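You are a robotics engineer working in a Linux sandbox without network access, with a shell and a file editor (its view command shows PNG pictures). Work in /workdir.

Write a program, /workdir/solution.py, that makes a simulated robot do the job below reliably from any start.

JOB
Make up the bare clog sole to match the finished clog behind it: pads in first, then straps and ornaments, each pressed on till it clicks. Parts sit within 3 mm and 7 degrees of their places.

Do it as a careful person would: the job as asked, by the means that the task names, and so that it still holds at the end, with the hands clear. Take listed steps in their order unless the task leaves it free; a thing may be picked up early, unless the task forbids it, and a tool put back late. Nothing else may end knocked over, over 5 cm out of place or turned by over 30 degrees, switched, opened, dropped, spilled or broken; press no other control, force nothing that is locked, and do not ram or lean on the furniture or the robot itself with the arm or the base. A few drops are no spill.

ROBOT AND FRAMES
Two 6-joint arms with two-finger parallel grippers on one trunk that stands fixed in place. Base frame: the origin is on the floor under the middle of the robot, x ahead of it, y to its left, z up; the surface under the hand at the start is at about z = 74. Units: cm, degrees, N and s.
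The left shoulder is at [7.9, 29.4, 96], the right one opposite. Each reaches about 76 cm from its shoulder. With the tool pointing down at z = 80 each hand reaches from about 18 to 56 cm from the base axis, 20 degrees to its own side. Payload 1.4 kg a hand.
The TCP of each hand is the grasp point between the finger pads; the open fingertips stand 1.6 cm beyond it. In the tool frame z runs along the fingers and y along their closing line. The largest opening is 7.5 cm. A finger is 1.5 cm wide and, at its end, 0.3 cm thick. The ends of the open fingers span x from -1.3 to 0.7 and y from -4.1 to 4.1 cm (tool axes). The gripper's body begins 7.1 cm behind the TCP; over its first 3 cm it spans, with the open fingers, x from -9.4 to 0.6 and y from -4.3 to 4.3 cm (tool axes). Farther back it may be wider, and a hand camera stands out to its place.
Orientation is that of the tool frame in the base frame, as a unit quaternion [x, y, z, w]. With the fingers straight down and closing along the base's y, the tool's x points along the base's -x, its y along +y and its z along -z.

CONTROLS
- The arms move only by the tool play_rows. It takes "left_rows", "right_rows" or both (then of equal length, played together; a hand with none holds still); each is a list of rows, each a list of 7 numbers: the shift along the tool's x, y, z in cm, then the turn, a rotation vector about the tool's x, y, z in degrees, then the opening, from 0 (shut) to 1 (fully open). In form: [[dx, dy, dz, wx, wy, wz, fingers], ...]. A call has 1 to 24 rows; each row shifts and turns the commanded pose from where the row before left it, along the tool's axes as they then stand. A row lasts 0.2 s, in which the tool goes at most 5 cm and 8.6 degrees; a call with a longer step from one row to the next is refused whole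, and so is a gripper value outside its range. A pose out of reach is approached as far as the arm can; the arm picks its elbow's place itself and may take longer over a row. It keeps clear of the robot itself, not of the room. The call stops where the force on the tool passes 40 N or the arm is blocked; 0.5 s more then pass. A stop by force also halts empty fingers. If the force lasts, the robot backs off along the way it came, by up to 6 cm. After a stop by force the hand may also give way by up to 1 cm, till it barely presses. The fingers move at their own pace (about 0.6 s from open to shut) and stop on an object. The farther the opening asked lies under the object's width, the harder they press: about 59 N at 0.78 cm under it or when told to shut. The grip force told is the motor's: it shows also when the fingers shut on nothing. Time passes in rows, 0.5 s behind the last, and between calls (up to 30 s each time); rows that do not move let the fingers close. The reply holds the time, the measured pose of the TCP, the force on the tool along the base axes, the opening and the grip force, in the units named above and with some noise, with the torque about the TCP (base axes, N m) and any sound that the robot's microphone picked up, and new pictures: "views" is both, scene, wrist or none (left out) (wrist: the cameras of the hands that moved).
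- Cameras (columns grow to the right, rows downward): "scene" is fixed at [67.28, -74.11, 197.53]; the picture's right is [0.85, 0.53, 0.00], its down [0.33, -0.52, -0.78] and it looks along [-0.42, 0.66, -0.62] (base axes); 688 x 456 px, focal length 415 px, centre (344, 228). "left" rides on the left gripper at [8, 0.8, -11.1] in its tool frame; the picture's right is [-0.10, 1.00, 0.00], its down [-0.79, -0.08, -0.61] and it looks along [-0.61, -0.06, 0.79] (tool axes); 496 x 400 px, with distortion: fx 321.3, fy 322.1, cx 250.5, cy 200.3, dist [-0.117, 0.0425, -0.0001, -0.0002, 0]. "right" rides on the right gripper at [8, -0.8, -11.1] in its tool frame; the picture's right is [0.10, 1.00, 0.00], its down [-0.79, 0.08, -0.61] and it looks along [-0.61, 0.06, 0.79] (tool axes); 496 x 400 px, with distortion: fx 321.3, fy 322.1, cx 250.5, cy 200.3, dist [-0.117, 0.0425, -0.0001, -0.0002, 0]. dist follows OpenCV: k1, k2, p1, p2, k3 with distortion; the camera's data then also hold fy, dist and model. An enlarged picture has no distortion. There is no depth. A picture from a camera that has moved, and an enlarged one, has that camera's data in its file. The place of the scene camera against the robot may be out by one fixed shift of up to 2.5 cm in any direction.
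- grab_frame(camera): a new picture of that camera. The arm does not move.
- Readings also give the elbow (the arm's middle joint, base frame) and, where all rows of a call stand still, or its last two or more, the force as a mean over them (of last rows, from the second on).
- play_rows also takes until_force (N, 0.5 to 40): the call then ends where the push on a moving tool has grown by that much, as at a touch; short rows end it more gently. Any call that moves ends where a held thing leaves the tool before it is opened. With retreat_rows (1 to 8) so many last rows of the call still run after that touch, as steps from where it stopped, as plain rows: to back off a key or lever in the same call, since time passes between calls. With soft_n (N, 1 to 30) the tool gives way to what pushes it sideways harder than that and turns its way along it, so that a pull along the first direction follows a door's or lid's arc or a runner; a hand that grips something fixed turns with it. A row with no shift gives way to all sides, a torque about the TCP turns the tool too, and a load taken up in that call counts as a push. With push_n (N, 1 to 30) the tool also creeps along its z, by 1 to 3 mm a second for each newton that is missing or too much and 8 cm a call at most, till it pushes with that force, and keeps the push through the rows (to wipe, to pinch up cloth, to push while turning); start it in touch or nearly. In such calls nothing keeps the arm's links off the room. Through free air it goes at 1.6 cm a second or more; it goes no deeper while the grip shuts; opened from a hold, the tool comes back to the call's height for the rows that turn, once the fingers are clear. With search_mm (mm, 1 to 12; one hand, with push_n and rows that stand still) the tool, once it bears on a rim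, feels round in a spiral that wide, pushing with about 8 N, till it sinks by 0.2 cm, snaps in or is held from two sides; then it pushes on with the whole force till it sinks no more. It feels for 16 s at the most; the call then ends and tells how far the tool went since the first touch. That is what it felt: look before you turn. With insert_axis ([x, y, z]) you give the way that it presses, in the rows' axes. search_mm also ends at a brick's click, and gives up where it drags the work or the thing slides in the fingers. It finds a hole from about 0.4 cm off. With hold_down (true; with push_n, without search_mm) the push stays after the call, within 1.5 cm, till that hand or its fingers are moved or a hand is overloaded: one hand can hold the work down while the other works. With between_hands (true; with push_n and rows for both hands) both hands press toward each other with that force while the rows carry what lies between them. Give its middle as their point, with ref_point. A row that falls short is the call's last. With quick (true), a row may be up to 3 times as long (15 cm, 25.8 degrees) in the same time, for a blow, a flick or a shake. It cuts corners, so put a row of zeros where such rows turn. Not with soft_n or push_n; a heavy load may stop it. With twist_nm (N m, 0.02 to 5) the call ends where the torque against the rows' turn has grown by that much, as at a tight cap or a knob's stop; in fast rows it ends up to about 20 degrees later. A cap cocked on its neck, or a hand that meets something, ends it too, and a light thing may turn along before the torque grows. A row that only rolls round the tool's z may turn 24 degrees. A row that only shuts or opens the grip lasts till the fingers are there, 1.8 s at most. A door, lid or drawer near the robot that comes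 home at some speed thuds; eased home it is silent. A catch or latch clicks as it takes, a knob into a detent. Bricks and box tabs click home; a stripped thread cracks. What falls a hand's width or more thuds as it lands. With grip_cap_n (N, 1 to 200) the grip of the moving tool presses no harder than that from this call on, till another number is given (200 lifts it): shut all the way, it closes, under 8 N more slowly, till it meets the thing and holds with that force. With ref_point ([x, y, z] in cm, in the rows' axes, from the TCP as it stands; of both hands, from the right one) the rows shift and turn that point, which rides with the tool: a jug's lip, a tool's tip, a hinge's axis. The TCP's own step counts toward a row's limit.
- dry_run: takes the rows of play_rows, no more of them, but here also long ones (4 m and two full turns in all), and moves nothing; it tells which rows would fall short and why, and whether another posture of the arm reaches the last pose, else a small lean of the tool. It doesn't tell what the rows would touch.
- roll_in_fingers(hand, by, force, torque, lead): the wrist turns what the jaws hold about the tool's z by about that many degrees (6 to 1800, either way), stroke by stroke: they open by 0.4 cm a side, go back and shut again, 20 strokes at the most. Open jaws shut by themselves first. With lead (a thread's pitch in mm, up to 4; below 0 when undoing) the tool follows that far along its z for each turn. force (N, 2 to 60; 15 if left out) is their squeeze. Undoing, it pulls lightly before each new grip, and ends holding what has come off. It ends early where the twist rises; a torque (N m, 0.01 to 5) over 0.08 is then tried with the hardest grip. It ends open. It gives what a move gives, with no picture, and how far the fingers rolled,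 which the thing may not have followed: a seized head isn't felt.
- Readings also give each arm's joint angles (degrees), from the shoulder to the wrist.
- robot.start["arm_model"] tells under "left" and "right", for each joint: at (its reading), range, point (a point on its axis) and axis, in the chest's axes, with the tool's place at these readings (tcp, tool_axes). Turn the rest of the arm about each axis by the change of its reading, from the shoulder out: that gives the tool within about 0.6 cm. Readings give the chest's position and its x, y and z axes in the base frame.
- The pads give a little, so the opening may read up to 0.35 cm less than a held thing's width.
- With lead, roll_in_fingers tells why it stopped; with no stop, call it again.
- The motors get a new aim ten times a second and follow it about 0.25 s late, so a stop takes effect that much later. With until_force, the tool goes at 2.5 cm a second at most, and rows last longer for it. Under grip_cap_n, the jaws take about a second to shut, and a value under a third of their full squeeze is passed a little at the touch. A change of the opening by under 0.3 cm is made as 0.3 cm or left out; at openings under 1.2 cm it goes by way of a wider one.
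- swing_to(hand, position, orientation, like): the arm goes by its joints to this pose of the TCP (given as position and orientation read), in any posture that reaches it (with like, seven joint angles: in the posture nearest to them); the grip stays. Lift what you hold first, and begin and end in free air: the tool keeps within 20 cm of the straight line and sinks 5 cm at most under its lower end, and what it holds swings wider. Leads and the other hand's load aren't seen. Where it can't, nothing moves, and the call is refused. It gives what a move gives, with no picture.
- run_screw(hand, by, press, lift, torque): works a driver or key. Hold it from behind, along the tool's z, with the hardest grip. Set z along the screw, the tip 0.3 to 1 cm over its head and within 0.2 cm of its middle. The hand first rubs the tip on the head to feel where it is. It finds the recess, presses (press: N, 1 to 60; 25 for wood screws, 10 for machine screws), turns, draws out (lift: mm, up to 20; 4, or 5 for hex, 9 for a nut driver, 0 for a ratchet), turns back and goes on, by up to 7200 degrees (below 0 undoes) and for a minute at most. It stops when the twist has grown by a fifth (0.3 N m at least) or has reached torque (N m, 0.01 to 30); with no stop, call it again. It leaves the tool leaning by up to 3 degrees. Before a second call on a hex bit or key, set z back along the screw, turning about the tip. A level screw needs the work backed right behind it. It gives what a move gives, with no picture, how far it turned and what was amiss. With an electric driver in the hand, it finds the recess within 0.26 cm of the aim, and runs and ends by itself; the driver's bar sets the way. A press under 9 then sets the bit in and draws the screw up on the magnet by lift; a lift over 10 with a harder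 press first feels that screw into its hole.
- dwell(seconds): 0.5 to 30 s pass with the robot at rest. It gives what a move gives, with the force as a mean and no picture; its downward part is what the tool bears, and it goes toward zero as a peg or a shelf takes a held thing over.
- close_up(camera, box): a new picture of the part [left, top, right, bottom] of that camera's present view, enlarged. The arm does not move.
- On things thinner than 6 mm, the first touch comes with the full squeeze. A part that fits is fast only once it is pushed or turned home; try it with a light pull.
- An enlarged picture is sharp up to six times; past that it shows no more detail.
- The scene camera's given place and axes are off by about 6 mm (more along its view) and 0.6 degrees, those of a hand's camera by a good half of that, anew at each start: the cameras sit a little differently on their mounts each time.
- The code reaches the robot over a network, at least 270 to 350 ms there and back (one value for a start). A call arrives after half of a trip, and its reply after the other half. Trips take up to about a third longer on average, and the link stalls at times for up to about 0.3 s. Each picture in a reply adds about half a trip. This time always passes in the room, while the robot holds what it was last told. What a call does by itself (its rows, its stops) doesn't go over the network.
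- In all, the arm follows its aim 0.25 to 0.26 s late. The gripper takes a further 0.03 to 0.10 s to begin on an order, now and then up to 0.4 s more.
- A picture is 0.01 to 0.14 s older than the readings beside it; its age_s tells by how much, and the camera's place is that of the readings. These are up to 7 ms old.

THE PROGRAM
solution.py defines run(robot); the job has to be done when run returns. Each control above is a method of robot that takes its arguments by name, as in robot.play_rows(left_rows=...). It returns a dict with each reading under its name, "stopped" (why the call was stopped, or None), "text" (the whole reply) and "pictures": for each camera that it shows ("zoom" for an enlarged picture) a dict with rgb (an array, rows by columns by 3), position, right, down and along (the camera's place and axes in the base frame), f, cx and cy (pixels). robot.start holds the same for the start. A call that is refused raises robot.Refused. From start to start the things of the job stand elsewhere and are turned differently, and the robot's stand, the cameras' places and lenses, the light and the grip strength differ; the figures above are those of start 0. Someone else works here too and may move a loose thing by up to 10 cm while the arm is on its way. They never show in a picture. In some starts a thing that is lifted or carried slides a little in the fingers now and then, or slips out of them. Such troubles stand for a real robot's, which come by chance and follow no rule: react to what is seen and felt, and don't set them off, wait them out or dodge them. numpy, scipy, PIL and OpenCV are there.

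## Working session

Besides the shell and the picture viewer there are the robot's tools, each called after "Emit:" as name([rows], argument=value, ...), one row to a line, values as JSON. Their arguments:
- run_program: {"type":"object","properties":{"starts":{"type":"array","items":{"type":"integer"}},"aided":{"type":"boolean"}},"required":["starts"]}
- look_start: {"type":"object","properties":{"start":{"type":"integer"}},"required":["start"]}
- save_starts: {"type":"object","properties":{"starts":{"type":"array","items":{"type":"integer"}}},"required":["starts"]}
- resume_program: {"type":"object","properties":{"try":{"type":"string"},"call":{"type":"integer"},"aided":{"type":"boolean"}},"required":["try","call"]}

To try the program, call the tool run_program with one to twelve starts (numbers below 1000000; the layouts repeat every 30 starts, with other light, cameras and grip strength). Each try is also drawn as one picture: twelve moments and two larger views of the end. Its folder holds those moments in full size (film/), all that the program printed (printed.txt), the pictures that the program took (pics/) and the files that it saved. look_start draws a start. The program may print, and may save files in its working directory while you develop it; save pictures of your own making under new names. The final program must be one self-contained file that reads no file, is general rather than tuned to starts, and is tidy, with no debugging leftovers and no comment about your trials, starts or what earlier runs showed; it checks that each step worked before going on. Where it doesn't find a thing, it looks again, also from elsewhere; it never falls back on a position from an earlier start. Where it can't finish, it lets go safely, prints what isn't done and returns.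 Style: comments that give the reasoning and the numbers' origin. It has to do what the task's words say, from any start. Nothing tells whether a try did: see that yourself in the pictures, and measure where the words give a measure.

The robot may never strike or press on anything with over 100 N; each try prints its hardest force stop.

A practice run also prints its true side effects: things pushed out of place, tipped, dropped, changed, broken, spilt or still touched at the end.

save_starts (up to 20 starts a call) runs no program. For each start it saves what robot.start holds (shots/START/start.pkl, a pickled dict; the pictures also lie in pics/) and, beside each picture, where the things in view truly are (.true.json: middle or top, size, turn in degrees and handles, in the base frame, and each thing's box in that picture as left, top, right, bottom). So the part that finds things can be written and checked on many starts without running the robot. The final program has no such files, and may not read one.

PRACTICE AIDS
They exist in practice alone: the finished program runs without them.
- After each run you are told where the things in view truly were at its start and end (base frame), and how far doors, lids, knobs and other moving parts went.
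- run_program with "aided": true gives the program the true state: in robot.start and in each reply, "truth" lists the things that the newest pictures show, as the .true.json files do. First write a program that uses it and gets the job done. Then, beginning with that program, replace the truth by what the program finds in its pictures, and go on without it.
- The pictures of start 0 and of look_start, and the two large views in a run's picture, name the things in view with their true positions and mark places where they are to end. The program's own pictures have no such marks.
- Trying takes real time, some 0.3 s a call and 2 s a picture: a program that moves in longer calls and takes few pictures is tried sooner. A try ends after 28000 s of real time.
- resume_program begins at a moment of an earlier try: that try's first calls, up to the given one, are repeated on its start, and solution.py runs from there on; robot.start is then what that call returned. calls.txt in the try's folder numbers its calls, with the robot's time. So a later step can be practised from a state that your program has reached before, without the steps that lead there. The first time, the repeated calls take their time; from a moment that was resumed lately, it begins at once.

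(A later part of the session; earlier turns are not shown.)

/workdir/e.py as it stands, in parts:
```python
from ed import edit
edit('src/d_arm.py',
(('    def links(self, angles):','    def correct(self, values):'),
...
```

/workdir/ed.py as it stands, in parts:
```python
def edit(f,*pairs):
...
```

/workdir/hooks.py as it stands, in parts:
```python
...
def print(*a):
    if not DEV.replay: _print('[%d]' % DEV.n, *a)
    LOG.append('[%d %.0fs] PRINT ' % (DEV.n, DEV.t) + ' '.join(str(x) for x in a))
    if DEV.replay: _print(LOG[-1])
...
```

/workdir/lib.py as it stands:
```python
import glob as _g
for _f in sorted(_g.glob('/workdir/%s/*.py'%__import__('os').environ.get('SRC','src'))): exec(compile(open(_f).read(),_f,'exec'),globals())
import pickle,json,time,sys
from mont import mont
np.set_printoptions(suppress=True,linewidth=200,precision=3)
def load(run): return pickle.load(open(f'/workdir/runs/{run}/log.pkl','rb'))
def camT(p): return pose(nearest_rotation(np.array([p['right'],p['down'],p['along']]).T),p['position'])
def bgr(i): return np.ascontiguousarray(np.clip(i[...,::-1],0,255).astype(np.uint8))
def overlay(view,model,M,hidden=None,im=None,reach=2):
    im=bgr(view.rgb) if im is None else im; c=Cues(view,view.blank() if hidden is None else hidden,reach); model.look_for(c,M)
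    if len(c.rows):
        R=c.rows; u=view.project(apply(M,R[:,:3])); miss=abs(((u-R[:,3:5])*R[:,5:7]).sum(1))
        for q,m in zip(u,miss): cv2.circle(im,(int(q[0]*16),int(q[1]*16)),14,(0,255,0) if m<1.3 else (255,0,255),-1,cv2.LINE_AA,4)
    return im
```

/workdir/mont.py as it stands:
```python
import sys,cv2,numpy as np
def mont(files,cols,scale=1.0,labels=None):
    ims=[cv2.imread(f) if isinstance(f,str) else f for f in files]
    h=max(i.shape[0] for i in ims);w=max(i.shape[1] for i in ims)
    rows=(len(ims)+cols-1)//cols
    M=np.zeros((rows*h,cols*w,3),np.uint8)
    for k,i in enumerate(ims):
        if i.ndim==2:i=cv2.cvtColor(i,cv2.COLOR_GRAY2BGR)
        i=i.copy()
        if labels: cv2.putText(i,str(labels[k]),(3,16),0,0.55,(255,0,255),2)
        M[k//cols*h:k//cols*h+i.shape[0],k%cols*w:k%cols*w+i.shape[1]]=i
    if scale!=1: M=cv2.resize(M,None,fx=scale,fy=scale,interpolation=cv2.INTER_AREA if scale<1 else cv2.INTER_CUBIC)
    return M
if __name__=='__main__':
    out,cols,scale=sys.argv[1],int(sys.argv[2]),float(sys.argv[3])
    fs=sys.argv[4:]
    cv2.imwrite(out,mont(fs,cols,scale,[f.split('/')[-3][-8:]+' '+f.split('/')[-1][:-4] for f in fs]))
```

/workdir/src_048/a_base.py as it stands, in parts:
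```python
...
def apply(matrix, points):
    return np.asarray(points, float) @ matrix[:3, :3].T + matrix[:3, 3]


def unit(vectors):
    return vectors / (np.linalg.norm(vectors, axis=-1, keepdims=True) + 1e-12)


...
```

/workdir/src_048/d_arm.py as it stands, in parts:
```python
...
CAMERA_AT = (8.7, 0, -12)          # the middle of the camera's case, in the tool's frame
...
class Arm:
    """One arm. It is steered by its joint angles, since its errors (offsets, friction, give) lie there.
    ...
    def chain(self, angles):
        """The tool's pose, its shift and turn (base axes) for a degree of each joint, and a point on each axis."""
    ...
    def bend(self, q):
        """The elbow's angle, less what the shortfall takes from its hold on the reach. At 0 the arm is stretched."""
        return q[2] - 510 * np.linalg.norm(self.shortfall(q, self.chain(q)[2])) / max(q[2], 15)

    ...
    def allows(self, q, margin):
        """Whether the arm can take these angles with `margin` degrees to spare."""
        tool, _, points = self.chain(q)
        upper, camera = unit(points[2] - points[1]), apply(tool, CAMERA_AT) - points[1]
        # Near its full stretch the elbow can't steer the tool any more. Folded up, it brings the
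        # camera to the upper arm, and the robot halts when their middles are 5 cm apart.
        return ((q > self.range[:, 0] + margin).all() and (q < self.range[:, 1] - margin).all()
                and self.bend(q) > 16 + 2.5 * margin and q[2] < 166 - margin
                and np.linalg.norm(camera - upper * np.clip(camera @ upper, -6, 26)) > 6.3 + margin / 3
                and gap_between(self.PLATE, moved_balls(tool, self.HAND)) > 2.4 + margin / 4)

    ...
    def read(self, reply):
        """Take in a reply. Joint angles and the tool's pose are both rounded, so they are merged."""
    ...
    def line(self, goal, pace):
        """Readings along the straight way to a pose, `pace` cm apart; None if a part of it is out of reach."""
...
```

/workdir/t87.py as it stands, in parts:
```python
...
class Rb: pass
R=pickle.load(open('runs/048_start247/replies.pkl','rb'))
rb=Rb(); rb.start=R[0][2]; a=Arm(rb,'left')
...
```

```bash
cd /workdir && cat > t89.py <<'E'
exec(open('lib.py').read())
class Rb: pass
R=pickle.load(open('runs/048_start247/replies.pkl','rb')); rb=Rb(); rb.start=R[0][2]; arms={s:Arm(rb,s) for s in('left','right')}
rows=pickle.load(open('j4.pkl','rb'))
P=[]
for run,i,s,q,lag,z,fz in rows:
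    if np.abs(np.delete(lag,3)).max()>1.6: continue
    a=arms[s]; t,r,pts=a.chain(q)
    fore=unit(pts[3]-pts[2]); ax=r[3:,3]; up=np.cross(ax,fore)
    c=apply(t,CAMERA_AT)-pts[3]
    P.append((c@fore,c@ax,c@up,lag[3],q[2],s=='left',q[3],q[4],q[5]))
P=np.array(P)
def plot(x,y,c,xl,yl,name):
    im=np.full((400,600,3),255,np.uint8)
    for v in np.arange(np.ceil(xl[0]),xl[1],max(1,(xl[1]-xl[0])//10)):
        u=int((v-xl[0])/(xl[1]-xl[0])*600); cv2.line(im,(u,0),(u,400),(225,)*3); cv2.putText(im,'%g'%v,(u,395),0,.35,(0,0,0))
    for v in np.arange(np.ceil(yl[0]),yl[1],max(1,(yl[1]-yl[0])//8)):
        u=int(400-(v-yl[0])/(yl[1]-yl[0])*400); cv2.line(im,(0,u),(600,u),(225,)*3); cv2.putText(im,'%g'%v,(0,u),0,.35,(0,0,0))
    for k in np.argsort(c):
        col=(200,120,0) if c[k]<1.1 else (0,200,200) if c[k]<1.8 else (0,0,255)
        cv2.circle(im,(int((x[k]-xl[0])/(xl[1]-xl[0])*600),int(400-(y[k]-yl[0])/(yl[1]-yl[0])*400)),3,col,-1)
    cv2.putText(im,name,(200,15),0,.5,(0,0,0)); return im
ims=[]
for m,n in ((P[:,5]==1,'left'),(P[:,5]==0,'right')):
    Q=P[m]; ims.append(np.hstack([plot(Q[:,1],np.abs(Q[:,2]),Q[:,3],(-9,9),(9,16),n+' across / off'),plot(Q[:,0],np.abs(Q[:,2]),Q[:,3],(-16,0),(9,16),n+' along / off')]))
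cv2.imwrite('v/a.png',np.vstack(ims))
print(P[P[:,3]>1.8].round(1))
E
python3 t89.py
```

```text
[[-12.2   5.3  11.6   2.2 106.5   1.   77.1  92.5 -22.9]
 [-13.5  -4.1  10.7   5.3  24.7   1.   81.4  87.6  17.6]
 [-12.8  -5.1  11.4   3.4  25.8   1.   80.6  92.9  24.3]
 [-12.8  -5.1  11.4   3.6  25.5   1.   80.4  92.9  24.3]
 [-11.2  -9.2   7.1   2.7  55.    1.   82.6  65.8  38. ]
 [-11.2  -9.2   7.1   2.7  55.    1.   82.6  65.8  38. ]
 [-11.2  -9.2   7.4   2.6  51.4   1.   82.3  66.8  37.7]
 [ -3.7  12.9  11.6   1.9  27.4   1.   83.3  90.3 -80.2]
 [ -8.7  10.1  12.    4.4  29.3   1.   78.6  88.2 -51.2]
 [-12.   -8.3   7.1   3.   50.1   1.   83.2  63.8  32.3]
 [-12.   -8.3   7.1   3.   50.    1.   83.2  63.8  32.3]
 [-14.1  -4.4   9.3   1.9  68.6   1.   84.3  77.5  15.2]
 [-14.1  -4.4   9.3   1.9  68.6   1.   84.3  77.5  15.2]
 [-14.1  -4.1   9.5   2.8  61.    1.   83.9  78.4  14.5]
 [-13.6   0.5  11.5   2.2  30.1   1.   78.6  89.5  -2.3]
 [-13.6   0.5  11.5   2.1  30.5   1.   78.7  89.5  -2.3]
 [-12.6  -5.4  11.3   5.6  32.5   1.   79.1  88.8  23.8]
 [-12.6  -5.4  11.3   5.6  32.1   1.   79.1  88.8  23.8]
 [-13.4   6.1   8.9   2.5  73.6   1.   84.2 103.7 -23.1]
 [-14.1  -4.    9.5   3.2  60.5   1.   83.9  78.4  14. ]
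 [-12.6  -6.3  10.9   2.2  38.4   1.   81.6  90.   28.6]
 [-12.6  -6.3  10.9   2.2  38.4   1.   81.6  90.   28.6]
 [-10.7   9.9   5.9   2.2  56.4   0.   84.5  61.8  42.2]
 [-11.1  -9.3   7.3   4.4  52.8   1.   82.4  67.   38.3]
 [-11.1  -9.3   7.3   4.4  52.8   1.   82.4  67.   38.3]]
```

View /workdir/v/a.png

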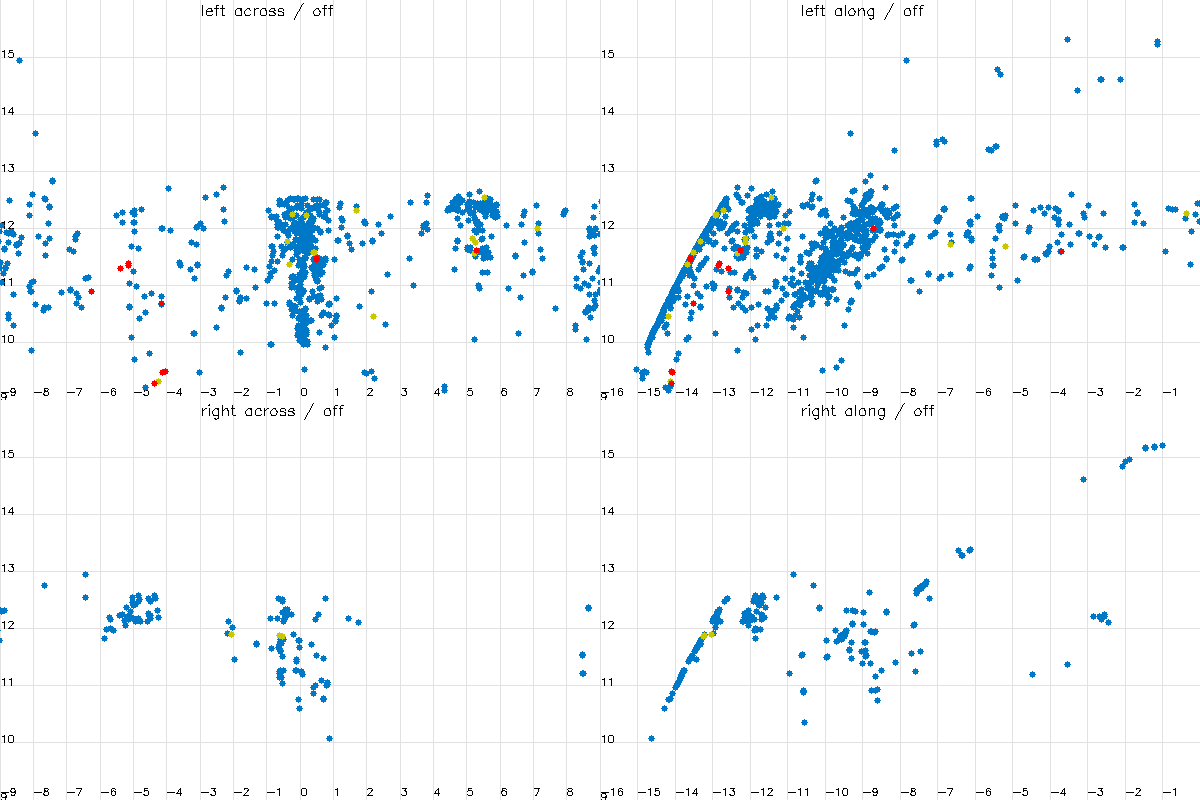

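```bash
cd /workdir && grep -n -i "offsets" hooks.py dev.py | head; for r in 048_start247 029_start37 029_start40 035_start130 030_start53 028_start25 035_start134 048_start241 033_start41 029_start44; do echo $r; grep -A3 "calib" runs/$r/log.txt | head -4 | tail -3 | cut -c1-170; done
```

```text
hooks.py:3:    for a in arms: say('   ', a.side, a.offsets, a.foot, unstep(inv(a.given_mount) @ a.mount))
048_start247
[42 92s]     left [-0.91  0.29 -0.25  4.29 -0.66 -1.86] [ 1.14 -0.95 -0.32] [ 0.23  0.11  0.64  0.21 -0.2  -0.02]
[42 92s]     right [ 0.14  0.15  0.48 -1.04  0.92 -3.68] [-0.37 -0.21  0.21] [-0.52  0.    0.07  0.19 -0.02 -0.37]
[47 103s] PATTERN [78.53  5.34 81.15] -89.9 [('bra', 'blu', 0.0), ('bra', 'yel', 0.0), ('flo', 'red', -30.0)]
029_start37
[42 94s]     left [-0.51  1.19 -1.78  4.89 -0.72 -1.72] [ 1.07 -0.56 -0.35] [ 0.2  -0.04 -0.56 -0.48 -0.06 -0.03]
[42 94s]     right [-0.46  0.77 -0.1  -1.03  0.87 -3.86] [-0.8   0.12  0.41] [-0.17 -0.09  0.09 -0.07  0.47  0.01]
[47 106s] PATTERN [78.15  4.95 81.19] -91.6 [('bra', 'blu', 0.0), ('bra', 'yel', 0.0), ('flo', 'red', -30.0)]
029_start40
[38 84s]     left [-0.52  0.5  -0.01  3.45  1.03  2.28] [ 1.02 -0.64 -0.02] [-0.46  0.07 -0.46 -0.39 -0.32  0.04]
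[38 84s]     right [-0.5   1.13 -0.15 -0.1   0.77 -2.16] [-0.59 -0.02  0.45] [-0.05  0.09  0.17  0.02  0.1  -0.11]
[38 84s] PRINT The calibration: the pictures don't agree.
035_start130
[38 84s]     left [-0.64  0.32  0.5   3.1   1.04  3.09] [ 1.2  -0.57  0.15] [-0.21 -0.4  -0.23 -0.13  0.18  0.24]
[38 84s]     right [-0.32  0.72 -0.31  0.45  0.76 -2.4 ] [-0.27  0.16  0.07] [-0.19 -0.05  0.18 -0.26  0.01 -0.19]
[44 101s] PATTERN [67.9  10.64 81.57] -92.0 [('bra', 'blu', 0.0), ('bra', 'yel', 0.0), ('flo', 'red', -30.0)]
030_start53
[38 83s]     left [-0.66  0.34 -0.08  3.95  0.2   1.92] [ 1.67 -0.13 -0.13] [-0.14 -0.03  0.4  -0.4  -0.01  0.13]
[38 83s]     right [-0.03  0.96 -0.19 -1.4   1.4   1.11] [-0.67  0.24  0.48] [-0.15  0.22  0.06 -0.41 -0.09 -0.42]
[44 100s] PATTERN [68.22 21.02 81.54] -91.7 [('bra', 'blu', 0.0), ('bra', 'yel', 0.0), ('flo', 'red', -30.0)]
028_start25
[40 80s]     left [-0.08  0.14  0.19  2.15  1.26  0.16] [1.1  0.52 0.03] [-0.07 -0.07 -0.19 -0.06  0.05  0.18]
[40 80s]     right [ 0.35  0.24 -0.68 -3.31  1.45 -0.78] [-1.47  0.87  0.06] [ 0.36 -0.05 -0.59 -0.01  0.39  0.19]
[46 95s] PATTERN [78.03 16.56 81.52] -91.8 [('bra', 'blu', 0.0), ('bra', 'yel', 0.0), ('flo', 'red', -30.0)]
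035_start134
[38 83s]     left [-0.58  0.16  0.49 -0.2  -0.36 -2.31] [ 0.39 -0.4   0.33] [-0.05 -0.12 -0.18 -0.48  0.17  0.33]
[38 83s]     right [-0.43  0.6  -0.29  2.97  0.41  0.77] [ 1.23  0.09 -0.05] [-0.16 -0.04 -1.04 -0.13  0.13  0.04]
[44 99s] PATTERN [68.23 15.79 81.43] -92.5 [('bra', 'blu', 0.0), ('bra', 'yel', 0.0), ('flo', 'red', -30.0)]
048_start241
[38 87s]     left [-0.54 -0.08  0.97 -1.93 -0.15 -1.82] [-0.29 -0.39  0.51] [-0.2  -0.38 -0.35 -0.13  0.    0.27]
[38 87s]     right [-0.29  0.66 -0.29 -0.82 -1.04 -0.65] [-0.28 -0.32  0.14] [-0.11 -0.21  0.25 -0.17  0.07  0.03]
[44 105s] PATTERN [68.04 15.84 81.43] -92.4 [('bra', 'blu', 0.0), ('bra', 'yel', 0.0), ('flo', 'red', -30.0)]
033_start41
[38 87s]     left [-0.48 -0.11  1.44 -0.84  0.14  0.83] [ 0.3  -0.09  0.45] [-0.11  0.15  0.43 -0.28 -0.02  0.21]
[38 87s]     right [-0.57  0.55  0.06 -0.11 -0.88  0.1 ] [-0.08  0.    0.17] [-0.34  0.02 -0.31 -0.23  0.1  -0.04]
[44 104s] PATTERN [68.16 10.96 81.52] -91.3 [('bra', 'blu', 0.0), ('bra', 'yel', 0.0), ('flo', 'red', -30.0)]
029_start44
[38 86s]     left [-0.42  0.33  0.18 -0.01 -0.39 -2.58] [-0.16  0.09  0.26] [ 0.03  0.21  0.27 -0.03  0.08  0.28]
[38 86s]     right [-0.69  1.33 -0.89  2.85  0.4   0.98] [0.32 0.4  0.21] [ 0.15  0.25 -0.15 -0.09  0.05 -0.09]
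[44 103s] PATTERN [67.72 16.31 81.47] -92.2 [('bra', 'blu', 0.0), ('bra', 'yel', 0.0), ('flo', 'red', -30.0)]
```

```bash
cd /workdir && cat > t90.py <<'E'
exec(open('lib.py').read())
import re
class Rb: pass
R=pickle.load(open('runs/048_start247/replies.pkl','rb')); rb=Rb(); rb.start=R[0][2]; arms={s:Arm(rb,s) for s in('left','right')}
rows=pickle.load(open('j4.pkl','rb')); cal={}
def calib(run):
    if run not in cal:
        c={}
        for l in open(f'runs/{run}/log.txt'):
            m=re.match(r'\[(\d+) \d+s\]\s+(left|right) \[(.*?)\] \[(.*?)\] \[',l)
            if m: c[m.group(2)]=(int(m.group(1)),np.array(m.group(3).split(),float),np.array(m.group(4).split(),float))
        cal[run]=c
    return cal[run]
P=[]
for run,i,s,q,lag,z,fz in rows:
    if np.abs(np.delete(lag,3)).max()>1.6 or int(run[:3])<28: continue
    c=calib(run).get(s)
    if not c or len(c[1])!=6: continue
    t,r,pts=arms[s].chain(q)
    w=q[3]+c[1][3]+124*c[2]@unit(pts[3]-pts[1])/max(q[2],15)
    P.append((w,lag[3],q[2],q[3]))
P=np.array(P)
for lo in np.arange(82,96,1.):
    m=(P[:,0]>=lo)&(P[:,0]<lo+1)
    if m.any(): print(lo,m.sum(),'lag mean %.1f max %.1f'%(P[m,1].mean(),P[m,1].max()),'blocked',(P[m,1]>1.8).sum())
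E
python3 t90.py
```

```text
82.0 102 lag mean 0.2 max 1.0 blocked 0
83.0 110 lag mean 0.1 max 1.3 blocked 0
84.0 87 lag mean 0.2 max 1.5 blocked 0
85.0 68 lag mean 0.0 max 0.8 blocked 0
86.0 44 lag mean 0.2 max 4.4 blocked 3
87.0 29 lag mean 0.2 max 1.9 blocked 1
88.0 27 lag mean 1.1 max 5.6 blocked 8
89.0 35 lag mean 1.0 max 4.4 blocked 10
90.0 9 lag mean 0.7 max 2.5 blocked 1
```

```bash
cd /workdir && python3 - <<'E'
from ed import edit
edit('src/d_arm.py',
('''        upper, camera = unit(points[2] - points[1]), apply(tool, CAMERA_AT) - points[1]
''','''        upper, camera = unit(points[2] - points[1]), apply(tool, CAMERA_AT) - points[1]
        # The wrist's end stop, a degree past its range, goes by its true angle. That includes half of what
        # the elbow makes up for the foot's offset: for links of 26.4 cm, 124 a cm over the elbow's angle.
        wrist = q[3] + self.offsets[3] + 124 * self.foot @ unit(points[3] - points[1]) / max(q[2], 15)
'''),
('''                and self.bend(q) > 16 + 2.5 * margin and q[2] < 166 - margin
''','''                and wrist < self.range[3, 1] + 1 - margin and self.bend(q) > 16 + 2.5 * margin and q[2] < 166 - margin
'''))
E
awk 'length>120' src/*.py; ./build.sh dev; cat src/c_models.py | head -120
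```

```text
# ----------------------------------------------------------------------------- the clog
# All sizes were measured by fitting these same models to close-ups taken from several sides.

BENCH_Z = 74.0
SOLE_HEIGHT, CLOG_HEIGHT = 3.4, 9.6
RISER = (28.0, 12.5, 4.0)          # the block that the finished clog stands on
PLAY = 0.05                        # between a part and the wall of its slot or recess
# The sole's frame lies in its flat top, x towards the toe.
SOLE_OUTLINE = np.array([
    (12.68, 0.26), (12.58, 1.45), (12.27, 2.17), (11.71, 2.75), (10.44, 3.56), (9.06, 4.15), (7.7, 4.47),
    (4.93, 4.84), (3.64, 4.68), (1.89, 4.31), (-1.39, 3.42), (-3.0, 3.03), (-5.34, 3.04), (-6.94, 2.97),
    (-8.53, 2.83), (-10.45, 2.31), (-11.28, 1.94), (-12.01, 1.41), (-12.33, 0.79), (-12.43, -0.1),
    (-12.34, -0.99), (-11.96, -1.68), (-11.33, -2.16), (-9.78, -2.83), (-8.74, -3.16), (-7.46, -3.36),
    (-6.17, -3.49), (-2.97, -3.65), (-0.24, -4.23), (1.63, -4.57), (3.31, -4.81), (5.0, -4.9),
    (7.54, -4.34), (8.97, -3.91), (10.58, -3.1), (11.79, -2.21), (12.24, -1.68), (12.58, -0.97)])
LYING = shift(z=1.0) @ turn(y=90)  # a strap on its side, its crown towards x


def level_rim(outline, z, gap, hole=False):
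    """Points along a closed anticlockwise outline, and at each the direction away from the material."""
    points, ahead = along_line(np.vstack([outline, outline[:1]]), gap)
    outward = ahead[:, ::-1] * ((-1, 1) if hole else (1, -1))
    return np.c_[points, np.full(len(points), z)], np.c_[outward, np.zeros(len(points))]


def faces_camera(points, outward, seen_at):
    return (unit(inv(seen_at)[:3, 3] - points) * outward).sum(1)


class Part:
    """A loose part. Its frame lies in the middle of its underside, z up."""

    rests = (np.eye(4),)              # the ways in which it can lie on a level surface
    depth = 0.0                       # how far it goes in, from the first touch to its seat
    caught = 0.0                      # once it has sunk this far, it has found the hole

    def __init__(self, name, colour, solid, seat, symmetry):
        self.name, self.colour, self.solid = name, colour, solid
        self.face = solid             # what of it always shows its colour
        self.seat = seat              # its place in the sole's frame
        self.symmetry = symmetry      # a turn about z after which it looks the same
        self.height = solid.points[:, 2].max()
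        self.boxes = [(solid.points.min(0), solid.points.max(0))]
        self.pose = None              # where it is known to be, in the base frame
        self.last = None              # where it was before it went missing
        self.rim = None               # the edge of its top
        self.handled = False          # once it has been in the fingers, it may turn up on the sole too
        self.seated = self.done = False

    def lose(self, spot):
        self.pose, self.last, self.seated, self.done = None, spot[:2], False, False

    def paint(self, view, seen_at, mask):
        return self.solid.paint(view, seen_at, mask)

    def look_for(self, cues, seen_at):
        cues.floor = self.depth + 0.1 if self.seated else -np.inf
        cues.outline(self.solid, seen_at, self.colour)


class Pad(Part):
    """An oval 0.8 thick. In the finished clog it stands 0.2 to 0.3 proud of the sole."""

    depth, caught = 0.6, 0.28

    def __init__(self, name, length, width, x, y):
        self.edge = ellipse(length / 2, width / 2)
        super().__init__(name, "pad", Solid.prism(self.edge, [(0, 1), (0.8, 1)]), shift(x, y, -self.depth), 180)
        self.length, self.width, self.rim = length, width, level_rim(self.edge, 0.8, 0.2)

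    def holes(self):
        return [self.edge + PLAY * unit(self.edge) + self.seat[:2, 3]]

    def look_for(self, cues, seen_at):
        """Besides the outline, the near edge of its top, which is lighter than its side."""
        super().look_for(cues, seen_at)
        points, outward = self.rim
        near = faces_camera(points, outward, seen_at) > 0.1
        cues.rim(points[near], outward[near], seen_at, "pad")


class Strap(Part):
    """A rigid arch, 2 wide (x) and 0.4 thick: two straight legs under a slightly squared half ellipse."""

    rests = (np.eye(4), LYING)
    width, depth, caught = 2.0, 1.0, 0.5

    def __init__(self, colour, half_span, leg, rise, x, y):
        self.half_span, self.leg, self.rise = half_span, leg, rise
        middle, outward = self.arch(np.linspace(0, 180, 25))
        middle = np.vstack([(half_span, 0), (half_span, 0.17), middle, (-half_span, 0.17), (-half_span, 0)])
        outward = np.vstack([(1, 0), (1, 0), outward, (-1, 0), (-1, 0)])
        section = np.array([(1, .155), (.955, .2), (-.955, .2), (-1, .155),
                            (-1, -.155), (-.955, -.2), (.955, -.2), (1, -.155)])
        taper = np.r_[0.5, np.ones(len(middle) - 2), 0.5]      # the feet are chamfered
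        rings = [np.c_[section[:, 0], m + k * section[:, 1:] * o] for m, o, k in zip(middle, outward, taper)]
        super().__init__(colour + " strap", colour, Solid(rings), shift(x, y, -self.depth), 180)
        # The brass stud for an ornament, and its washer.
        self.stud = Solid.prism(ellipse(0.3, 0.3, 12),
                                [(self.height, 2), (self.height + 0.1, 1), (self.height + 0.55, 1)])
        self.boxes[0][1][2] += 0.55
        self.rim = level_rim(ellipse(0.3, 0.3), self.height + 0.55, 0.2)
        # Two rows of 25 stitches, 0.75 to either side and evenly spread over the arch's angle.
        middle, outward = self.arch(np.linspace(5, 175, 25))
        self.stitches = np.vstack([np.c_[np.full(25, side), middle + 0.22 * outward] for side in (-0.752, 0.752)])
        self.stitch_normals = np.tile(np.c_[np.zeros(25), outward], (2, 1))

    def arch(self, angles):
        """Points (y, z) on the arch's middle line, and its outward normals."""
        cos, sin, power = np.cos(np.radians(angles)), np.maximum(np.sin(np.radians(angles)), 1e-9), 0.82
        return (np.c_[self.half_span * cos, self.leg + self.rise * sin ** power],
                unit(np.c_[self.rise * power * sin ** (power - 1) * cos, self.half_span * sin]))

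    def holes(self):
        corners = np.array([(1, 1), (-1, 1), (-1, -1), (1, -1)]) * (1 + PLAY, 0.2 + PLAY)
        return [corners + self.seat[:2, 3] + (0, side * self.half_span) for side in (-1, 1)]

    def paint(self, view, seen_at, mask):
        return self.stud.paint(view, seen_at, super().paint(view, seen_at, mask))
```

Emit:
run_program(starts=[277,280,293,295,284,275,272,281])

```text
start 277: the program ran to its end; ended at 1135 s after 711 calls; force stops 0; side effects: none; picture: runs/049_start277/film.png
truly, at the start (base frame, cm): bare clog sole middle [57.9, 6.9, 75.7], turned -112.0 degrees; round clog pad middle [59.1, -18.4, 74.4], turned -152.0 degrees; long clog pad middle [41.0, -4.9, 74.4], turned -115.0 degrees; yellow clog strap middle [58.4, 24.7, 76.2], turned -91.0 degrees; brass ornament middle [45.5, 2.4, 74.4], turned -55.0 degrees; red clog strap middle [60.1, 35.1, 76.8], turned -63.0 degrees; flower ornament middle [40.2, -11.9, 74.4], turned 3.0 degrees; blue clog strap middle [47.1, 27.1, 75.0], turned 105.0 degrees; brass ornament middle [38.9, -16.8, 74.4], turned -71.0 degrees
truly, at the end (base frame, cm): bare clog sole middle [57.8, 6.9, 75.7], turned -112.0 degrees; round clog pad middle [60.8, 14.4, 77.2], turned -114.0 degrees; long clog pad middle [56.1, 2.0, 77.2], turned -112.0 degrees; yellow clog strap middle [54.8, -1.2, 78.6], turned -112.0 degrees; brass ornament middle [54.8, -1.2, 80.8], turned -68.0 degrees; red clog strap middle [56.1, 2.4, 79.2], turned -112.0 degrees; flower ornament middle [56.1, 2.4, 81.9], turned -52.0 degrees; blue clog strap middle [57.3, 6.0, 79.8], turned -112.0 degrees; brass ornament middle [57.3, 6.0, 83.1], turned -20.0 degrees; keyhole shield middle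 [53.8, -53.0, 74.4], turned -90.0 degrees; red tape gun middle [55.7, 49.2, 76.9], turned 5.0 degrees; latch follower middle [54.3, -59.2, 75.1], turned -90.0 degrees; small brown carton back bottom flap middle [43.7, 73.0, 75.1], turned to 0.0 degrees (shut 90.0, open 0.0); latch bolt middle [60.4, -54.3, 74.9], turned -90.0 degrees
truly, parts that move: small brown carton back bottom flap turns from 90 (shut) to 0 (open) degrees: 0 at the start, 0 to 0 on the way, 0 at the end; small brown carton right bottom flap turns from 90 (shut) to 0 (open) degrees: -0 at the start, -0 to -0 on the way, -0 at the end; small brown carton right wall turns from 90 (shut) to 0 (open) degrees: 2 at the start, 2 to 2 on the way, 2 at the end; small brown carton back wall turns from 90 (shut) to 0 (open) degrees: 178 at the start, 178 to 178 on the way, 178 at the end; small brown carton back top flap turns from 90 (shut) to 0 (open) degrees: 0 at the start, 0 to 0 on the way, 0 at the end; small brown carton right top flap turns from 90 (shut) to 0 (open) degrees: -0 at the start, -0 to -0 on the way, -0 at the end
[53] The pattern: the finished clog's ornaments can't be made out.
[711] The clog is made up.
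[711] cpu 51

start 280: the program ran to its end; ended at 1096 s after 714 calls; force stops 0; side effects: none; picture: runs/049_start280/film.png
truly, at the start (base frame, cm): bare clog sole middle [47.7, 11.9, 75.7], turned -81.0 degrees; round clog pad middle [46.1, -5.9, 74.4], turned -73.0 degrees; long clog pad middle [31.8, 1.3, 74.4], turned -90.0 degrees; yellow clog strap middle [49.0, 33.8, 76.2], turned -91.0 degrees; brass ornament middle [31.1, 7.7, 74.4], turned -55.0 degrees; red clog strap middle [59.5, 37.7, 75.0], turned -134.0 degrees; flower ornament middle [30.9, -10.0, 74.4], turned -161.0 degrees; blue clog strap middle [33.7, 26.8, 75.0], turned -178.0 degrees; brass ornament middle [33.5, -15.4, 74.4], turned -99.0 degrees; finished clog middle [67.8, 10.5, 82.8], turned -90.0 degrees; knob rose middle [44.3, -42.0, 74.4], turned -90.0 degrees; pattern riser middle [67.8, 10.5, 76.0], turned -90.0 degrees
truly, at the end (base frame, cm): bare clog sole middle [47.7, 11.9, 75.7], turned -81.0 degrees; round clog pad middle [46.3, 19.8, 77.2], turned -82.0 degrees; long clog pad middle [48.8, 6.9, 77.2], turned -82.0 degrees; yellow clog strap middle [49.3, 3.4, 78.6], turned -81.0 degrees; brass ornament middle [47.8, 10.9, 83.1], turned -92.0 degrees; red clog strap middle [48.5, 7.2, 79.2], turned 99.0 degrees; flower ornament middle [48.5, 7.2, 81.9], turned 159.0 degrees; blue clog strap middle [47.8, 10.9, 79.8], turned 99.0 degrees; brass ornament middle [49.3, 3.4, 80.8], turned -99.0 degrees; knob rose middle [44.3, -42.0, 74.4], turned -90.0 degrees; keyhole shield middle [43.8, -48.0, 74.4], turned -90.0 degrees; latch follower middle [44.3, -54.2, 75.1], turned -90.0 degrees; red tape gun middle [45.7, 54.2, 76.9],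 turned 5.0 degrees; latch bolt middle [50.4, -49.3, 74.9], turned -90.0 degrees; dead bolt middle [56.3, -50.8, 75.2], turned -90.0 degrees; snib slide middle [62.0, -43.7, 75.0], turned -90.0 degrees
truly, parts that move: small brown carton back bottom flap turns from 90 (shut) to 0 (open) degrees: 0 at the start, 0 to 0 on the way, 0 at the end; small brown carton right bottom flap turns from 90 (shut) to 0 (open) degrees: -0 at the start, -0 to -0 on the way, -0 at the end; small brown carton right wall turns from 90 (shut) to 0 (open) degrees: 2 at the start, 2 to 2 on the way, 2 at the end; small brown carton right top flap turns from 90 (shut) to 0 (open) degrees: -0 at the start, -0 to -0 on the way, -0 at the end; small brown carton back top flap turns from 90 (shut) to 0 (open) degrees: 0 at the start, 0 to 0 on the way, 0 at the end; small brown carton back wall turns from 90 (shut) to 0 (open) degrees: 178 at the start, 178 to 178 on the way, 178 at the end
[154] The round pad: it was not where it had been seen.
[163] The round pad: it was not where it had been seen.
[175] The round pad: it was not where it had been seen.
[714] The clog is made up.
[714] cpu 46

start 293: the program ran to its end; ended at 948 s after 585 calls; force stops 0; side effects: none; picture: runs/049_start293/film.png
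truly, at the start (base frame, cm): bare clog sole middle [50.1, 20.5, 75.7], turned -80.0 degrees; round clog pad middle [52.9, -0.3, 74.4], turned -102.0 degrees; long clog pad middle [43.5, -4.1, 74.4], turned -91.0 degrees; yellow clog strap middle [49.4, 39.5, 76.2], turned -93.0 degrees; brass ornament middle [28.1, 20.4, 74.4], turned 22.0 degrees; red clog strap middle [37.1, 34.6, 76.8], turned -102.0 degrees; flower ornament middle [29.0, 14.8, 74.4], turned -118.0 degrees; blue clog strap middle [35.2, 45.7, 75.0], turned -171.0 degrees; brass ornament middle [29.4, -1.6, 74.4], turned -97.0 degrees; finished clog middle [67.8, 20.5, 82.8], turned -90.0 degrees; pattern riser middle [67.8, 20.5, 76.0], turned -90.0 degrees; knob rose middle [44.3, -32.0, 74.4], turned -90.0 degrees; red tape gun middle [45.7, 64.2, 76.9], turned 5.0 degrees
truly, at the end (base frame, cm): bare clog sole middle [50.1, 20.5, 75.7], turned -80.0 degrees; round clog pad middle [48.7, 28.4, 77.2], turned -80.0 degrees; long clog pad middle [51.2, 15.5, 77.2], turned -80.0 degrees; yellow clog strap middle [51.8, 12.1, 78.6], turned -80.0 degrees; brass ornament middle [51.8, 12.1, 80.8], turned -44.0 degrees; red clog strap middle [51.0, 15.8, 79.2], turned -80.0 degrees; flower ornament middle [51.0, 15.8, 81.9], turned 160.0 degrees; blue clog strap middle [50.1, 19.5, 79.8], turned -80.0 degrees; brass ornament middle [50.1, 19.5, 83.1], turned -107.0 degrees; latch follower middle [44.3, -44.2, 75.1], turned -90.0 degrees; keyhole shield middle [43.8, -38.0, 74.4], turned -90.0 degrees; knob rose middle [44.3, -32.0, 74.4], turned -90.0 degrees; latch bolt middle [50.4, -39.3, 74.9], turned -90.0 degrees; red tape gun middle [45.7, 64.2, 76.9], turned 5.0 degrees; dead bolt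 middle [56.3, -40.8, 75.2], turned -90.0 degrees; snib slide middle [62.0, -33.7, 75.0], turned -90.0 degrees
truly, parts that move: small brown carton back bottom flap turns from 90 (shut) to 0 (open) degrees: 0 at the start, 0 to 0 on the way, 0 at the end; small brown carton right bottom flap turns from 90 (shut) to 0 (open) degrees: -0 at the start, -0 to -0 on the way, -0 at the end
[461] The flower ornament: it was not where it had been seen.
[585] The clog is made up.
[585] cpu 35

start 295: the program ran to its end; ended at 1278 s after 855 calls; force stops 0; side effects: none; picture: runs/049_start295/film.png
truly, at the start (base frame, cm): bare clog sole middle [54.0, 14.7, 75.7], turned -84.0 degrees; round clog pad middle [65.7, 4.4, 74.4], turned -115.0 degrees; long clog pad middle [52.5, -3.9, 74.4], turned -103.0 degrees; yellow clog strap middle [57.1, 31.2, 76.2], turned -77.0 degrees; brass ornament middle [42.9, 15.0, 74.4], turned -93.0 degrees; red clog strap middle [58.7, 43.2, 75.0], turned -38.0 degrees; flower ornament middle [43.3, 3.6, 74.4], turned -112.0 degrees; blue clog strap middle [44.8, 32.8, 77.4], turned -118.0 degrees; brass ornament middle [50.2, -12.2, 74.4], turned -62.0 degrees; red tape gun middle [55.7, 59.2, 76.9], turned 5.0 degrees; knob rose middle [54.3, -37.0, 74.4], turned -90.0 degrees; small brown carton right bottom flap middle [44.1, 79.5, 74.4], turned to -0.0 degrees (shut 90.0, open 0.0)
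truly, at the end (base frame, cm): bare clog sole middle [54.0, 14.7, 75.7], turned -84.0 degrees; round clog pad middle [53.1, 22.6, 77.2], turned -84.0 degrees; long clog pad middle [54.6, 9.5, 77.2], turned -83.0 degrees; yellow clog strap middle [55.2, 6.2, 78.6], turned -84.0 degrees; brass ornament middle [54.0, 13.7, 83.1], turned 73.0 degrees; red clog strap middle [54.6, 9.9, 79.2], turned 96.0 degrees; flower ornament middle [54.6, 9.9, 81.9], turned 36.0 degrees; blue clog strap middle [54.0, 13.7, 79.8], turned -84.0 degrees; brass ornament middle [55.2, 6.2, 80.8], turned -87.0 degrees; keyhole shield middle [53.8, -43.0, 74.4], turned -90.0 degrees; latch follower middle [54.3, -49.2, 75.1], turned -90.0 degrees; knob rose middle [54.3, -37.0, 74.4], turned -90.0 degrees; latch bolt middle [60.4, -44.2, 74.9], turned -90.0 degrees; red tape gun middle [55.7, 59.2, 76.9], turned 5.0 degrees
truly, parts that move: small brown carton right bottom flap turns from 90 (shut) to 0 (open) degrees: -0 at the start, -0 to -0 on the way, -0 at the end; small brown carton back wall turns from 90 (shut) to 0 (open) degrees: 178 at the start, 178 to 178 on the way, 178 at the end; small brown carton back top flap turns from 90 (shut) to 0 (open) degrees: 0 at the start, 0 to 0 on the way, 0 at the end; small brown carton right top flap turns from 90 (shut) to 0 (open) degrees: -0 at the start, -0 to -0 on the way, -0 at the end; small brown carton right wall turns from 90 (shut) to 0 (open) degrees: 2 at the start, 2 to 2 on the way, 2 at the end; small brown carton back bottom flap turns from 90 (shut) to 0 (open) degrees: 0 at the start, 0 to 0 on the way, 0 at the end
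[348] The red strap: it was not where it had been seen.
[620] The brass ornament: it didn't go into its hole.
[855] The clog is made up.
[855] cpu 44

start 284: the program ran to its end; ended at 972 s after 613 calls; force stops 0; side effects: none; picture: runs/049_start284/film.png
truly, at the start (base frame, cm): bare clog sole middle [50.2, 14.4, 75.7], turned -93.0 degrees; round clog pad middle [41.7, -9.2, 74.4], turned -67.0 degrees; long clog pad middle [34.4, 7.3, 74.4], turned -70.0 degrees; yellow clog strap middle [38.5, 37.4, 75.0], turned -145.0 degrees; brass ornament middle [28.1, 16.2, 74.4], turned -59.0 degrees; red clog strap middle [52.6, 42.3, 76.8], turned -95.0 degrees; flower ornament middle [36.9, -2.4, 74.4], turned -92.0 degrees; blue clog strap middle [34.6, 26.7, 77.4], turned -62.0 degrees; brass ornament middle [28.2, -10.4, 74.4], turned -50.0 degrees; finished clog middle [67.8, 15.5, 82.8], turned -90.0 degrees; pattern riser middle [67.8, 15.5, 76.0], turned -90.0 degrees; knob rose middle [44.3, -37.0, 74.4], turned -90.0 degrees; red tape gun middle [45.7, 59.2, 76.9], turned 5.0 degrees
truly, at the end (base frame, cm): bare clog sole middle [50.2, 14.4, 75.7], turned -93.0 degrees; round clog pad middle [50.4, 22.3, 77.2], turned 88.0 degrees; long clog pad middle [50.2, 9.2, 77.2], turned -93.0 degrees; yellow clog strap middle [50.0, 5.8, 78.6], turned 87.0 degrees; brass ornament middle [50.0, 5.8, 80.8], turned -133.0 degrees; red clog strap middle [50.0, 9.6, 79.2], turned -93.0 degrees; flower ornament middle [50.0, 9.6, 81.9], turned -153.0 degrees; blue clog strap middle [50.0, 13.4, 79.9], turned -93.0 degrees; brass ornament middle [50.0, 13.4, 83.2], turned -95.0 degrees; keyhole shield middle [43.8, -43.0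, 74.4], turned -90.0 degrees; latch follower middle [44.3, -49.2, 75.1], turned -90.0 degrees; latch bolt middle [50.4, -44.3, 74.9], turned -90.0 degrees; red tape gun middle [45.7, 59.2, 76.9], turned 5.0 degrees; dead bolt middle [56.3, -45.8, 75.2], turned -90.0 degrees; snib slide middle [62.0, -38.7, 75.0], turned -90.0 degrees
truly, parts that move: small brown carton right bottom flap turns from 90 (shut) to 0 (open) degrees: -0 at the start, -0 to -0 on the way, -0 at the end; small brown carton right wall turns from 90 (shut) to 0 (open) degrees: 2 at the start, 2 to 2 on the way, 2 at the end; small brown carton right top flap turns from 90 (shut) to 0 (open) degrees: -0 at the start, -0 to -0 on the way, -0 at the end; small brown carton back bottom flap turns from 90 (shut) to 0 (open) degrees: 0 at the start, 0 to 0 on the way, 0 at the end; small brown carton back wall turns from 90 (shut) to 0 (open) degrees: 178 at the start, 178 to 178 on the way, 178 at the end; small brown carton back top flap turns from 90 (shut) to 0 (open) degrees: 0 at the start, 0 to 0 on the way, 0 at the end
[237] The yellow strap: it was not where it had been seen.
[613] The clog is made up.
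[613] cpu 41

start 275: the program ran to its end; ended at 1025 s after 654 calls; force stops 0; side effects: none; picture: runs/049_start275/film.png
truly, at the start (base frame, cm): bare clog sole middle [33.5, 7.1, 75.7], turned -100.0 degrees; round clog pad middle [39.4, -16.9, 74.4], turned -47.0 degrees; long clog pad middle [30.1, -15.8, 74.4], turned -89.0 degrees; yellow clog strap middle [38.6, 27.3, 75.0], turned 106.0 degrees; red clog strap middle [41.5, 33.9, 76.8], turned -86.0 degrees; blue clog strap middle [22.3, 26.5, 77.4], turned -80.0 degrees; finished clog middle [57.8, 5.5, 82.8], turned -90.0 degrees; knob rose middle [34.3, -47.0, 74.4], turned -90.0 degrees; pattern riser middle [57.8, 5.5, 76.0], turned -90.0 degrees; snib slide middle [52.0, -48.7, 75.0], turned -90.0 degrees; latch bolt middle [40.4, -54.3, 74.9], turned -90.0 degrees; dead bolt middle [46.3, -55.8, 75.2], turned -90.0 degrees; thumb nut middle [57.8, -50.0, 74.6], turned -90.0 degrees; red tape gun middle [35.7, 49.2, 76.9], turned 5.0 degrees
truly, at the end (base frame, cm): bare clog sole middle [33.4, 7.1, 75.7], turned -100.0 degrees; long clog pad middle [32.7, 1.8, 77.2], turned -100.0 degrees; yellow clog strap middle [32.1, -1.4, 78.6], turned -100.0 degrees; brass ornament middle [32.1, -1.4, 80.8], turned 109.0 degrees; red clog strap middle [32.6, 2.3, 79.2], turned -100.0 degrees; flower ornament middle [32.6, 2.3, 81.9], turned -100.0 degrees; blue clog strap middle [33.1, 6.1, 79.8], turned -100.0 degrees; brass ornament middle [33.1, 6.1, 83.1], turned -162.0 degrees; knob rose middle [34.3, -47.0, 74.4], turned -90.0 degrees; red tape gun middle [35.7, 49.2, 76.9], turned 5.0 degrees; keyhole shield middle [33.8, -53.0, 74.4], turned -90.0 degrees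; latch follower middle [34.3, -59.2, 75.1], turned -90.0 degrees; latch bolt middle [40.4, -54.3, 74.9], turned -90.0 degrees; dead bolt middle [46.3, -55.8, 75.2], turned -90.0 degrees; snib slide middle [52.0, -48.7, 75.0], turned -90.0 degrees; small brown carton back bottom flap middle [23.7, 73.0, 75.1], turned to 0.0 degrees (shut 90.0, open 0.0)
truly, parts that move: small brown carton back bottom flap turns from 90 (shut) to 0 (open) degrees: 0 at the start, 0 to 0 on the way, 0 at the end; small brown carton back wall turns from 90 (shut) to 0 (open) degrees: 178 at the start, 178 to 178 on the way, 178 at the end; small brown carton back top flap turns from 90 (shut) to 0 (open) degrees: 0 at the start, 0 to 0 on the way, 0 at the end; small brown carton right bottom flap turns from 90 (shut) to 0 (open) degrees: -0 at the start, -0 to -0 on the way, -0 at the end; small brown carton right wall turns from 90 (shut) to 0 (open) degrees: 2 at the start, 2 to 2 on the way, 2 at the end; small brown carton right top flap turns from 90 (shut) to 0 (open) degrees: -0 at the start, -0 to -0 on the way, -0 at the end
[654] The clog is made up.
[654] cpu 38

start 272: the program ran to its end; ended at 1165 s after 726 calls; force stops 0; side effects: none; picture: runs/049_start272/film.png
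truly, at the start (base frame, cm): bare clog sole middle [51.8, 14.2, 75.7], turned -95.0 degrees; round clog pad middle [46.9, -5.7, 74.4], turned -81.0 degrees; long clog pad middle [40.2, -3.3, 74.4], turned 89.0 degrees; yellow clog strap middle [54.7, 33.4, 75.0], turned -125.0 degrees; brass ornament middle [41.0, 15.6, 74.4], turned -118.0 degrees; red clog strap middle [44.4, 43.6, 75.0], turned 112.0 degrees; flower ornament middle [39.2, 5.7, 74.4], turned -68.0 degrees; blue clog strap middle [35.2, 36.0, 77.4], turned -82.0 degrees; brass ornament middle [29.7, -11.1, 74.4], turned -75.0 degrees; latch follower middle [44.3, -49.2, 75.1], turned -90.0 degrees; keyhole shield middle [43.8, -43.0, 74.4], turned -90.0 degrees; knob rose middle [44.3, -37.0, 74.4], turned -90.0 degrees; latch bolt middle [50.4, -44.3, 74.9], turned -90.0 degrees; dead bolt middle [56.3, -45.8, 75.2], turned -90.0 degrees; snib slide middle [62.0, -38.7, 75.0], turned -90.0 degrees; green lever plate middle [62.5, -56.7, 75.8], turned -90.0 degrees
truly, at the end (base frame, cm): bare clog sole middle [51.8, 14.2, 75.7], turned -95.0 degrees; round clog pad middle [52.2, 22.2, 77.2], turned -95.0 degrees; long clog pad middle [51.5, 8.9, 77.2], turned -94.0 degrees; yellow clog strap middle [51.4, 5.6, 78.6], turned 86.0 degrees; brass ornament middle [51.6, 13.2, 83.1], turned 72.0 degrees; red clog strap middle [51.5, 9.4, 79.2], turned 86.0 degrees; flower ornament middle [51.5, 9.4, 81.9], turned 85.0 degrees; blue clog strap middle [51.6, 13.2, 79.8], turned -94.0 degrees; brass ornament middle [51.4, 5.6, 80.8], turned -66.0 degrees; keyhole shield middle [43.8, -43.0, 74.4], turned -90.0 degrees; latch follower middle [44.3, -49.2, 75.1], turned -90.0 degrees; knob rose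 middle [44.3, -37.0, 74.4], turned -90.0 degrees; latch bolt middle [50.4, -44.3, 74.9], turned -90.0 degrees; red tape gun middle [45.7, 59.2, 76.9], turned 5.0 degrees; dead bolt middle [56.3, -45.8, 75.2], turned -90.0 degrees; snib slide middle [62.0, -38.7, 75.0], turned -90.0 degrees
truly, parts that move: small brown carton back top flap turns from 90 (shut) to 0 (open) degrees: 0 at the start, 0 to 0 on the way, 0 at the end; small brown carton back wall turns from 90 (shut) to 0 (open) degrees: 178 at the start, 178 to 178 on the way, 178 at the end; small brown carton back bottom flap turns from 90 (shut) to 0 (open) degrees: 0 at the start, 0 to 0 on the way, 0 at the end
[726] The clog is made up.
[726] cpu 45

start 281: the program ran to its end; ended at 949 s after 612 calls; force stops 0; side effects: none; picture: runs/049_start281/film.png
truly, at the start (base frame, cm): bare clog sole middle [42.7, 10.8, 75.7], turned -85.0 degrees; round clog pad middle [55.2, 2.6, 74.4], turned -104.0 degrees; long clog pad middle [42.4, -8.5, 74.4], turned -100.0 degrees; yellow clog strap middle [56.5, 22.7, 75.0], turned 85.0 degrees; brass ornament middle [27.8, 12.0, 74.4], turned -83.0 degrees; red clog strap middle [62.3, 35.1, 76.8], turned -60.0 degrees; flower ornament middle [31.5, -12.9, 74.4], turned 58.0 degrees; blue clog strap middle [40.4, 26.5, 77.4], turned -91.0 degrees; brass ornament middle [42.5, -16.9, 74.4], turned -87.0 degrees; red tape gun middle [45.7, 54.2, 76.9], turned 5.0 degrees; small brown carton right bottom flap middle [34.1, 74.5, 74.4], turned to -0.0 degrees (shut 90.0, open 0.0); knob rose middle [44.3, -42.0, 74.4], turned -90.0 degrees; small brown carton back bottom flap middle [33.7, 78.0, 75.1], turned to 0.0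 degrees (shut 90.0, open 0.0); small brown carton right wall middle [42.3, 74.5, 74.4], turned to 2.0 degrees (shut 90.0, open 0.0); small brown carton back wall middle [42.3, 78.0, 75.1], turned to 178.0 degrees (shut 90.0, open 0.0); small brown carton right top flap middle [50.6, 74.5, 74.4], turned to -0.0 degrees (shut 90.0, open 0.0)
truly, at the end (base frame, cm): bare clog sole middle [42.6, 10.8, 75.7], turned -84.0 degrees; round clog pad middle [41.7, 18.7, 77.2], turned -84.0 degrees; long clog pad middle [43.4, 5.7, 77.2], turned -84.0 degrees; yellow clog strap middle [43.7, 2.3, 78.6], turned -84.0 degrees; brass ornament middle [43.7, 2.3, 80.8], turned -130.0 degrees; red clog strap middle [43.2, 6.1, 79.2], turned -84.0 degrees; flower ornament middle [43.2, 6.1, 81.9], turned 96.0 degrees; blue clog strap middle [42.6, 9.8, 79.8], turned -84.0 degrees; brass ornament middle [42.6, 9.8, 83.1], turned -15.0 degrees; knob rose middle [44.3, -42.0, 74.4], turned -90.0 degrees; keyhole shield middle [43.8, -48.0, 74.4], turned -90.0 degrees; latch follower middle [44.3, -54.2, 75.1], turned -90.0 degrees; red tape gun middle [45.7, 54.2, 76.9], turned 5.0 degrees; latch bolt middle [50.4, -49.3, 74.9], turned -90.0 degrees; dead bolt middle [56.3, -50.8, 75.2], turned -90.0 degrees; snib slide middle [62.0, -43.7, 75.0], turned -90.0 degrees
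truly, parts that move: small brown carton right bottom flap turns from 90 (shut) to 0 (open) degrees: -0 at the start, -0 to -0 on the way, -0 at the end; small brown carton back bottom flap turns from 90 (shut) to 0 (open) degrees: 0 at the start, 0 to 0 on the way, 0 at the end; small brown carton right wall turns from 90 (shut) to 0 (open) degrees: 2 at the start, 2 to 2 on the way, 2 at the end; small brown carton back wall turns from 90 (shut) to 0 (open) degrees: 178 at the start, 178 to 178 on the way, 178 at the end; small brown carton right top flap turns from 90 (shut) to 0 (open) degrees: -0 at the start, -0 to -0 on the way, -0 at the end; small brown carton back top flap turns from 90 (shut) to 0 (open) degrees: 0 at the start, 0 to 0 on the way, 0 at the end
[492] The flower ornament: it was not where it had been seen.
[612] The clog is made up.
[612] cpu 35
```

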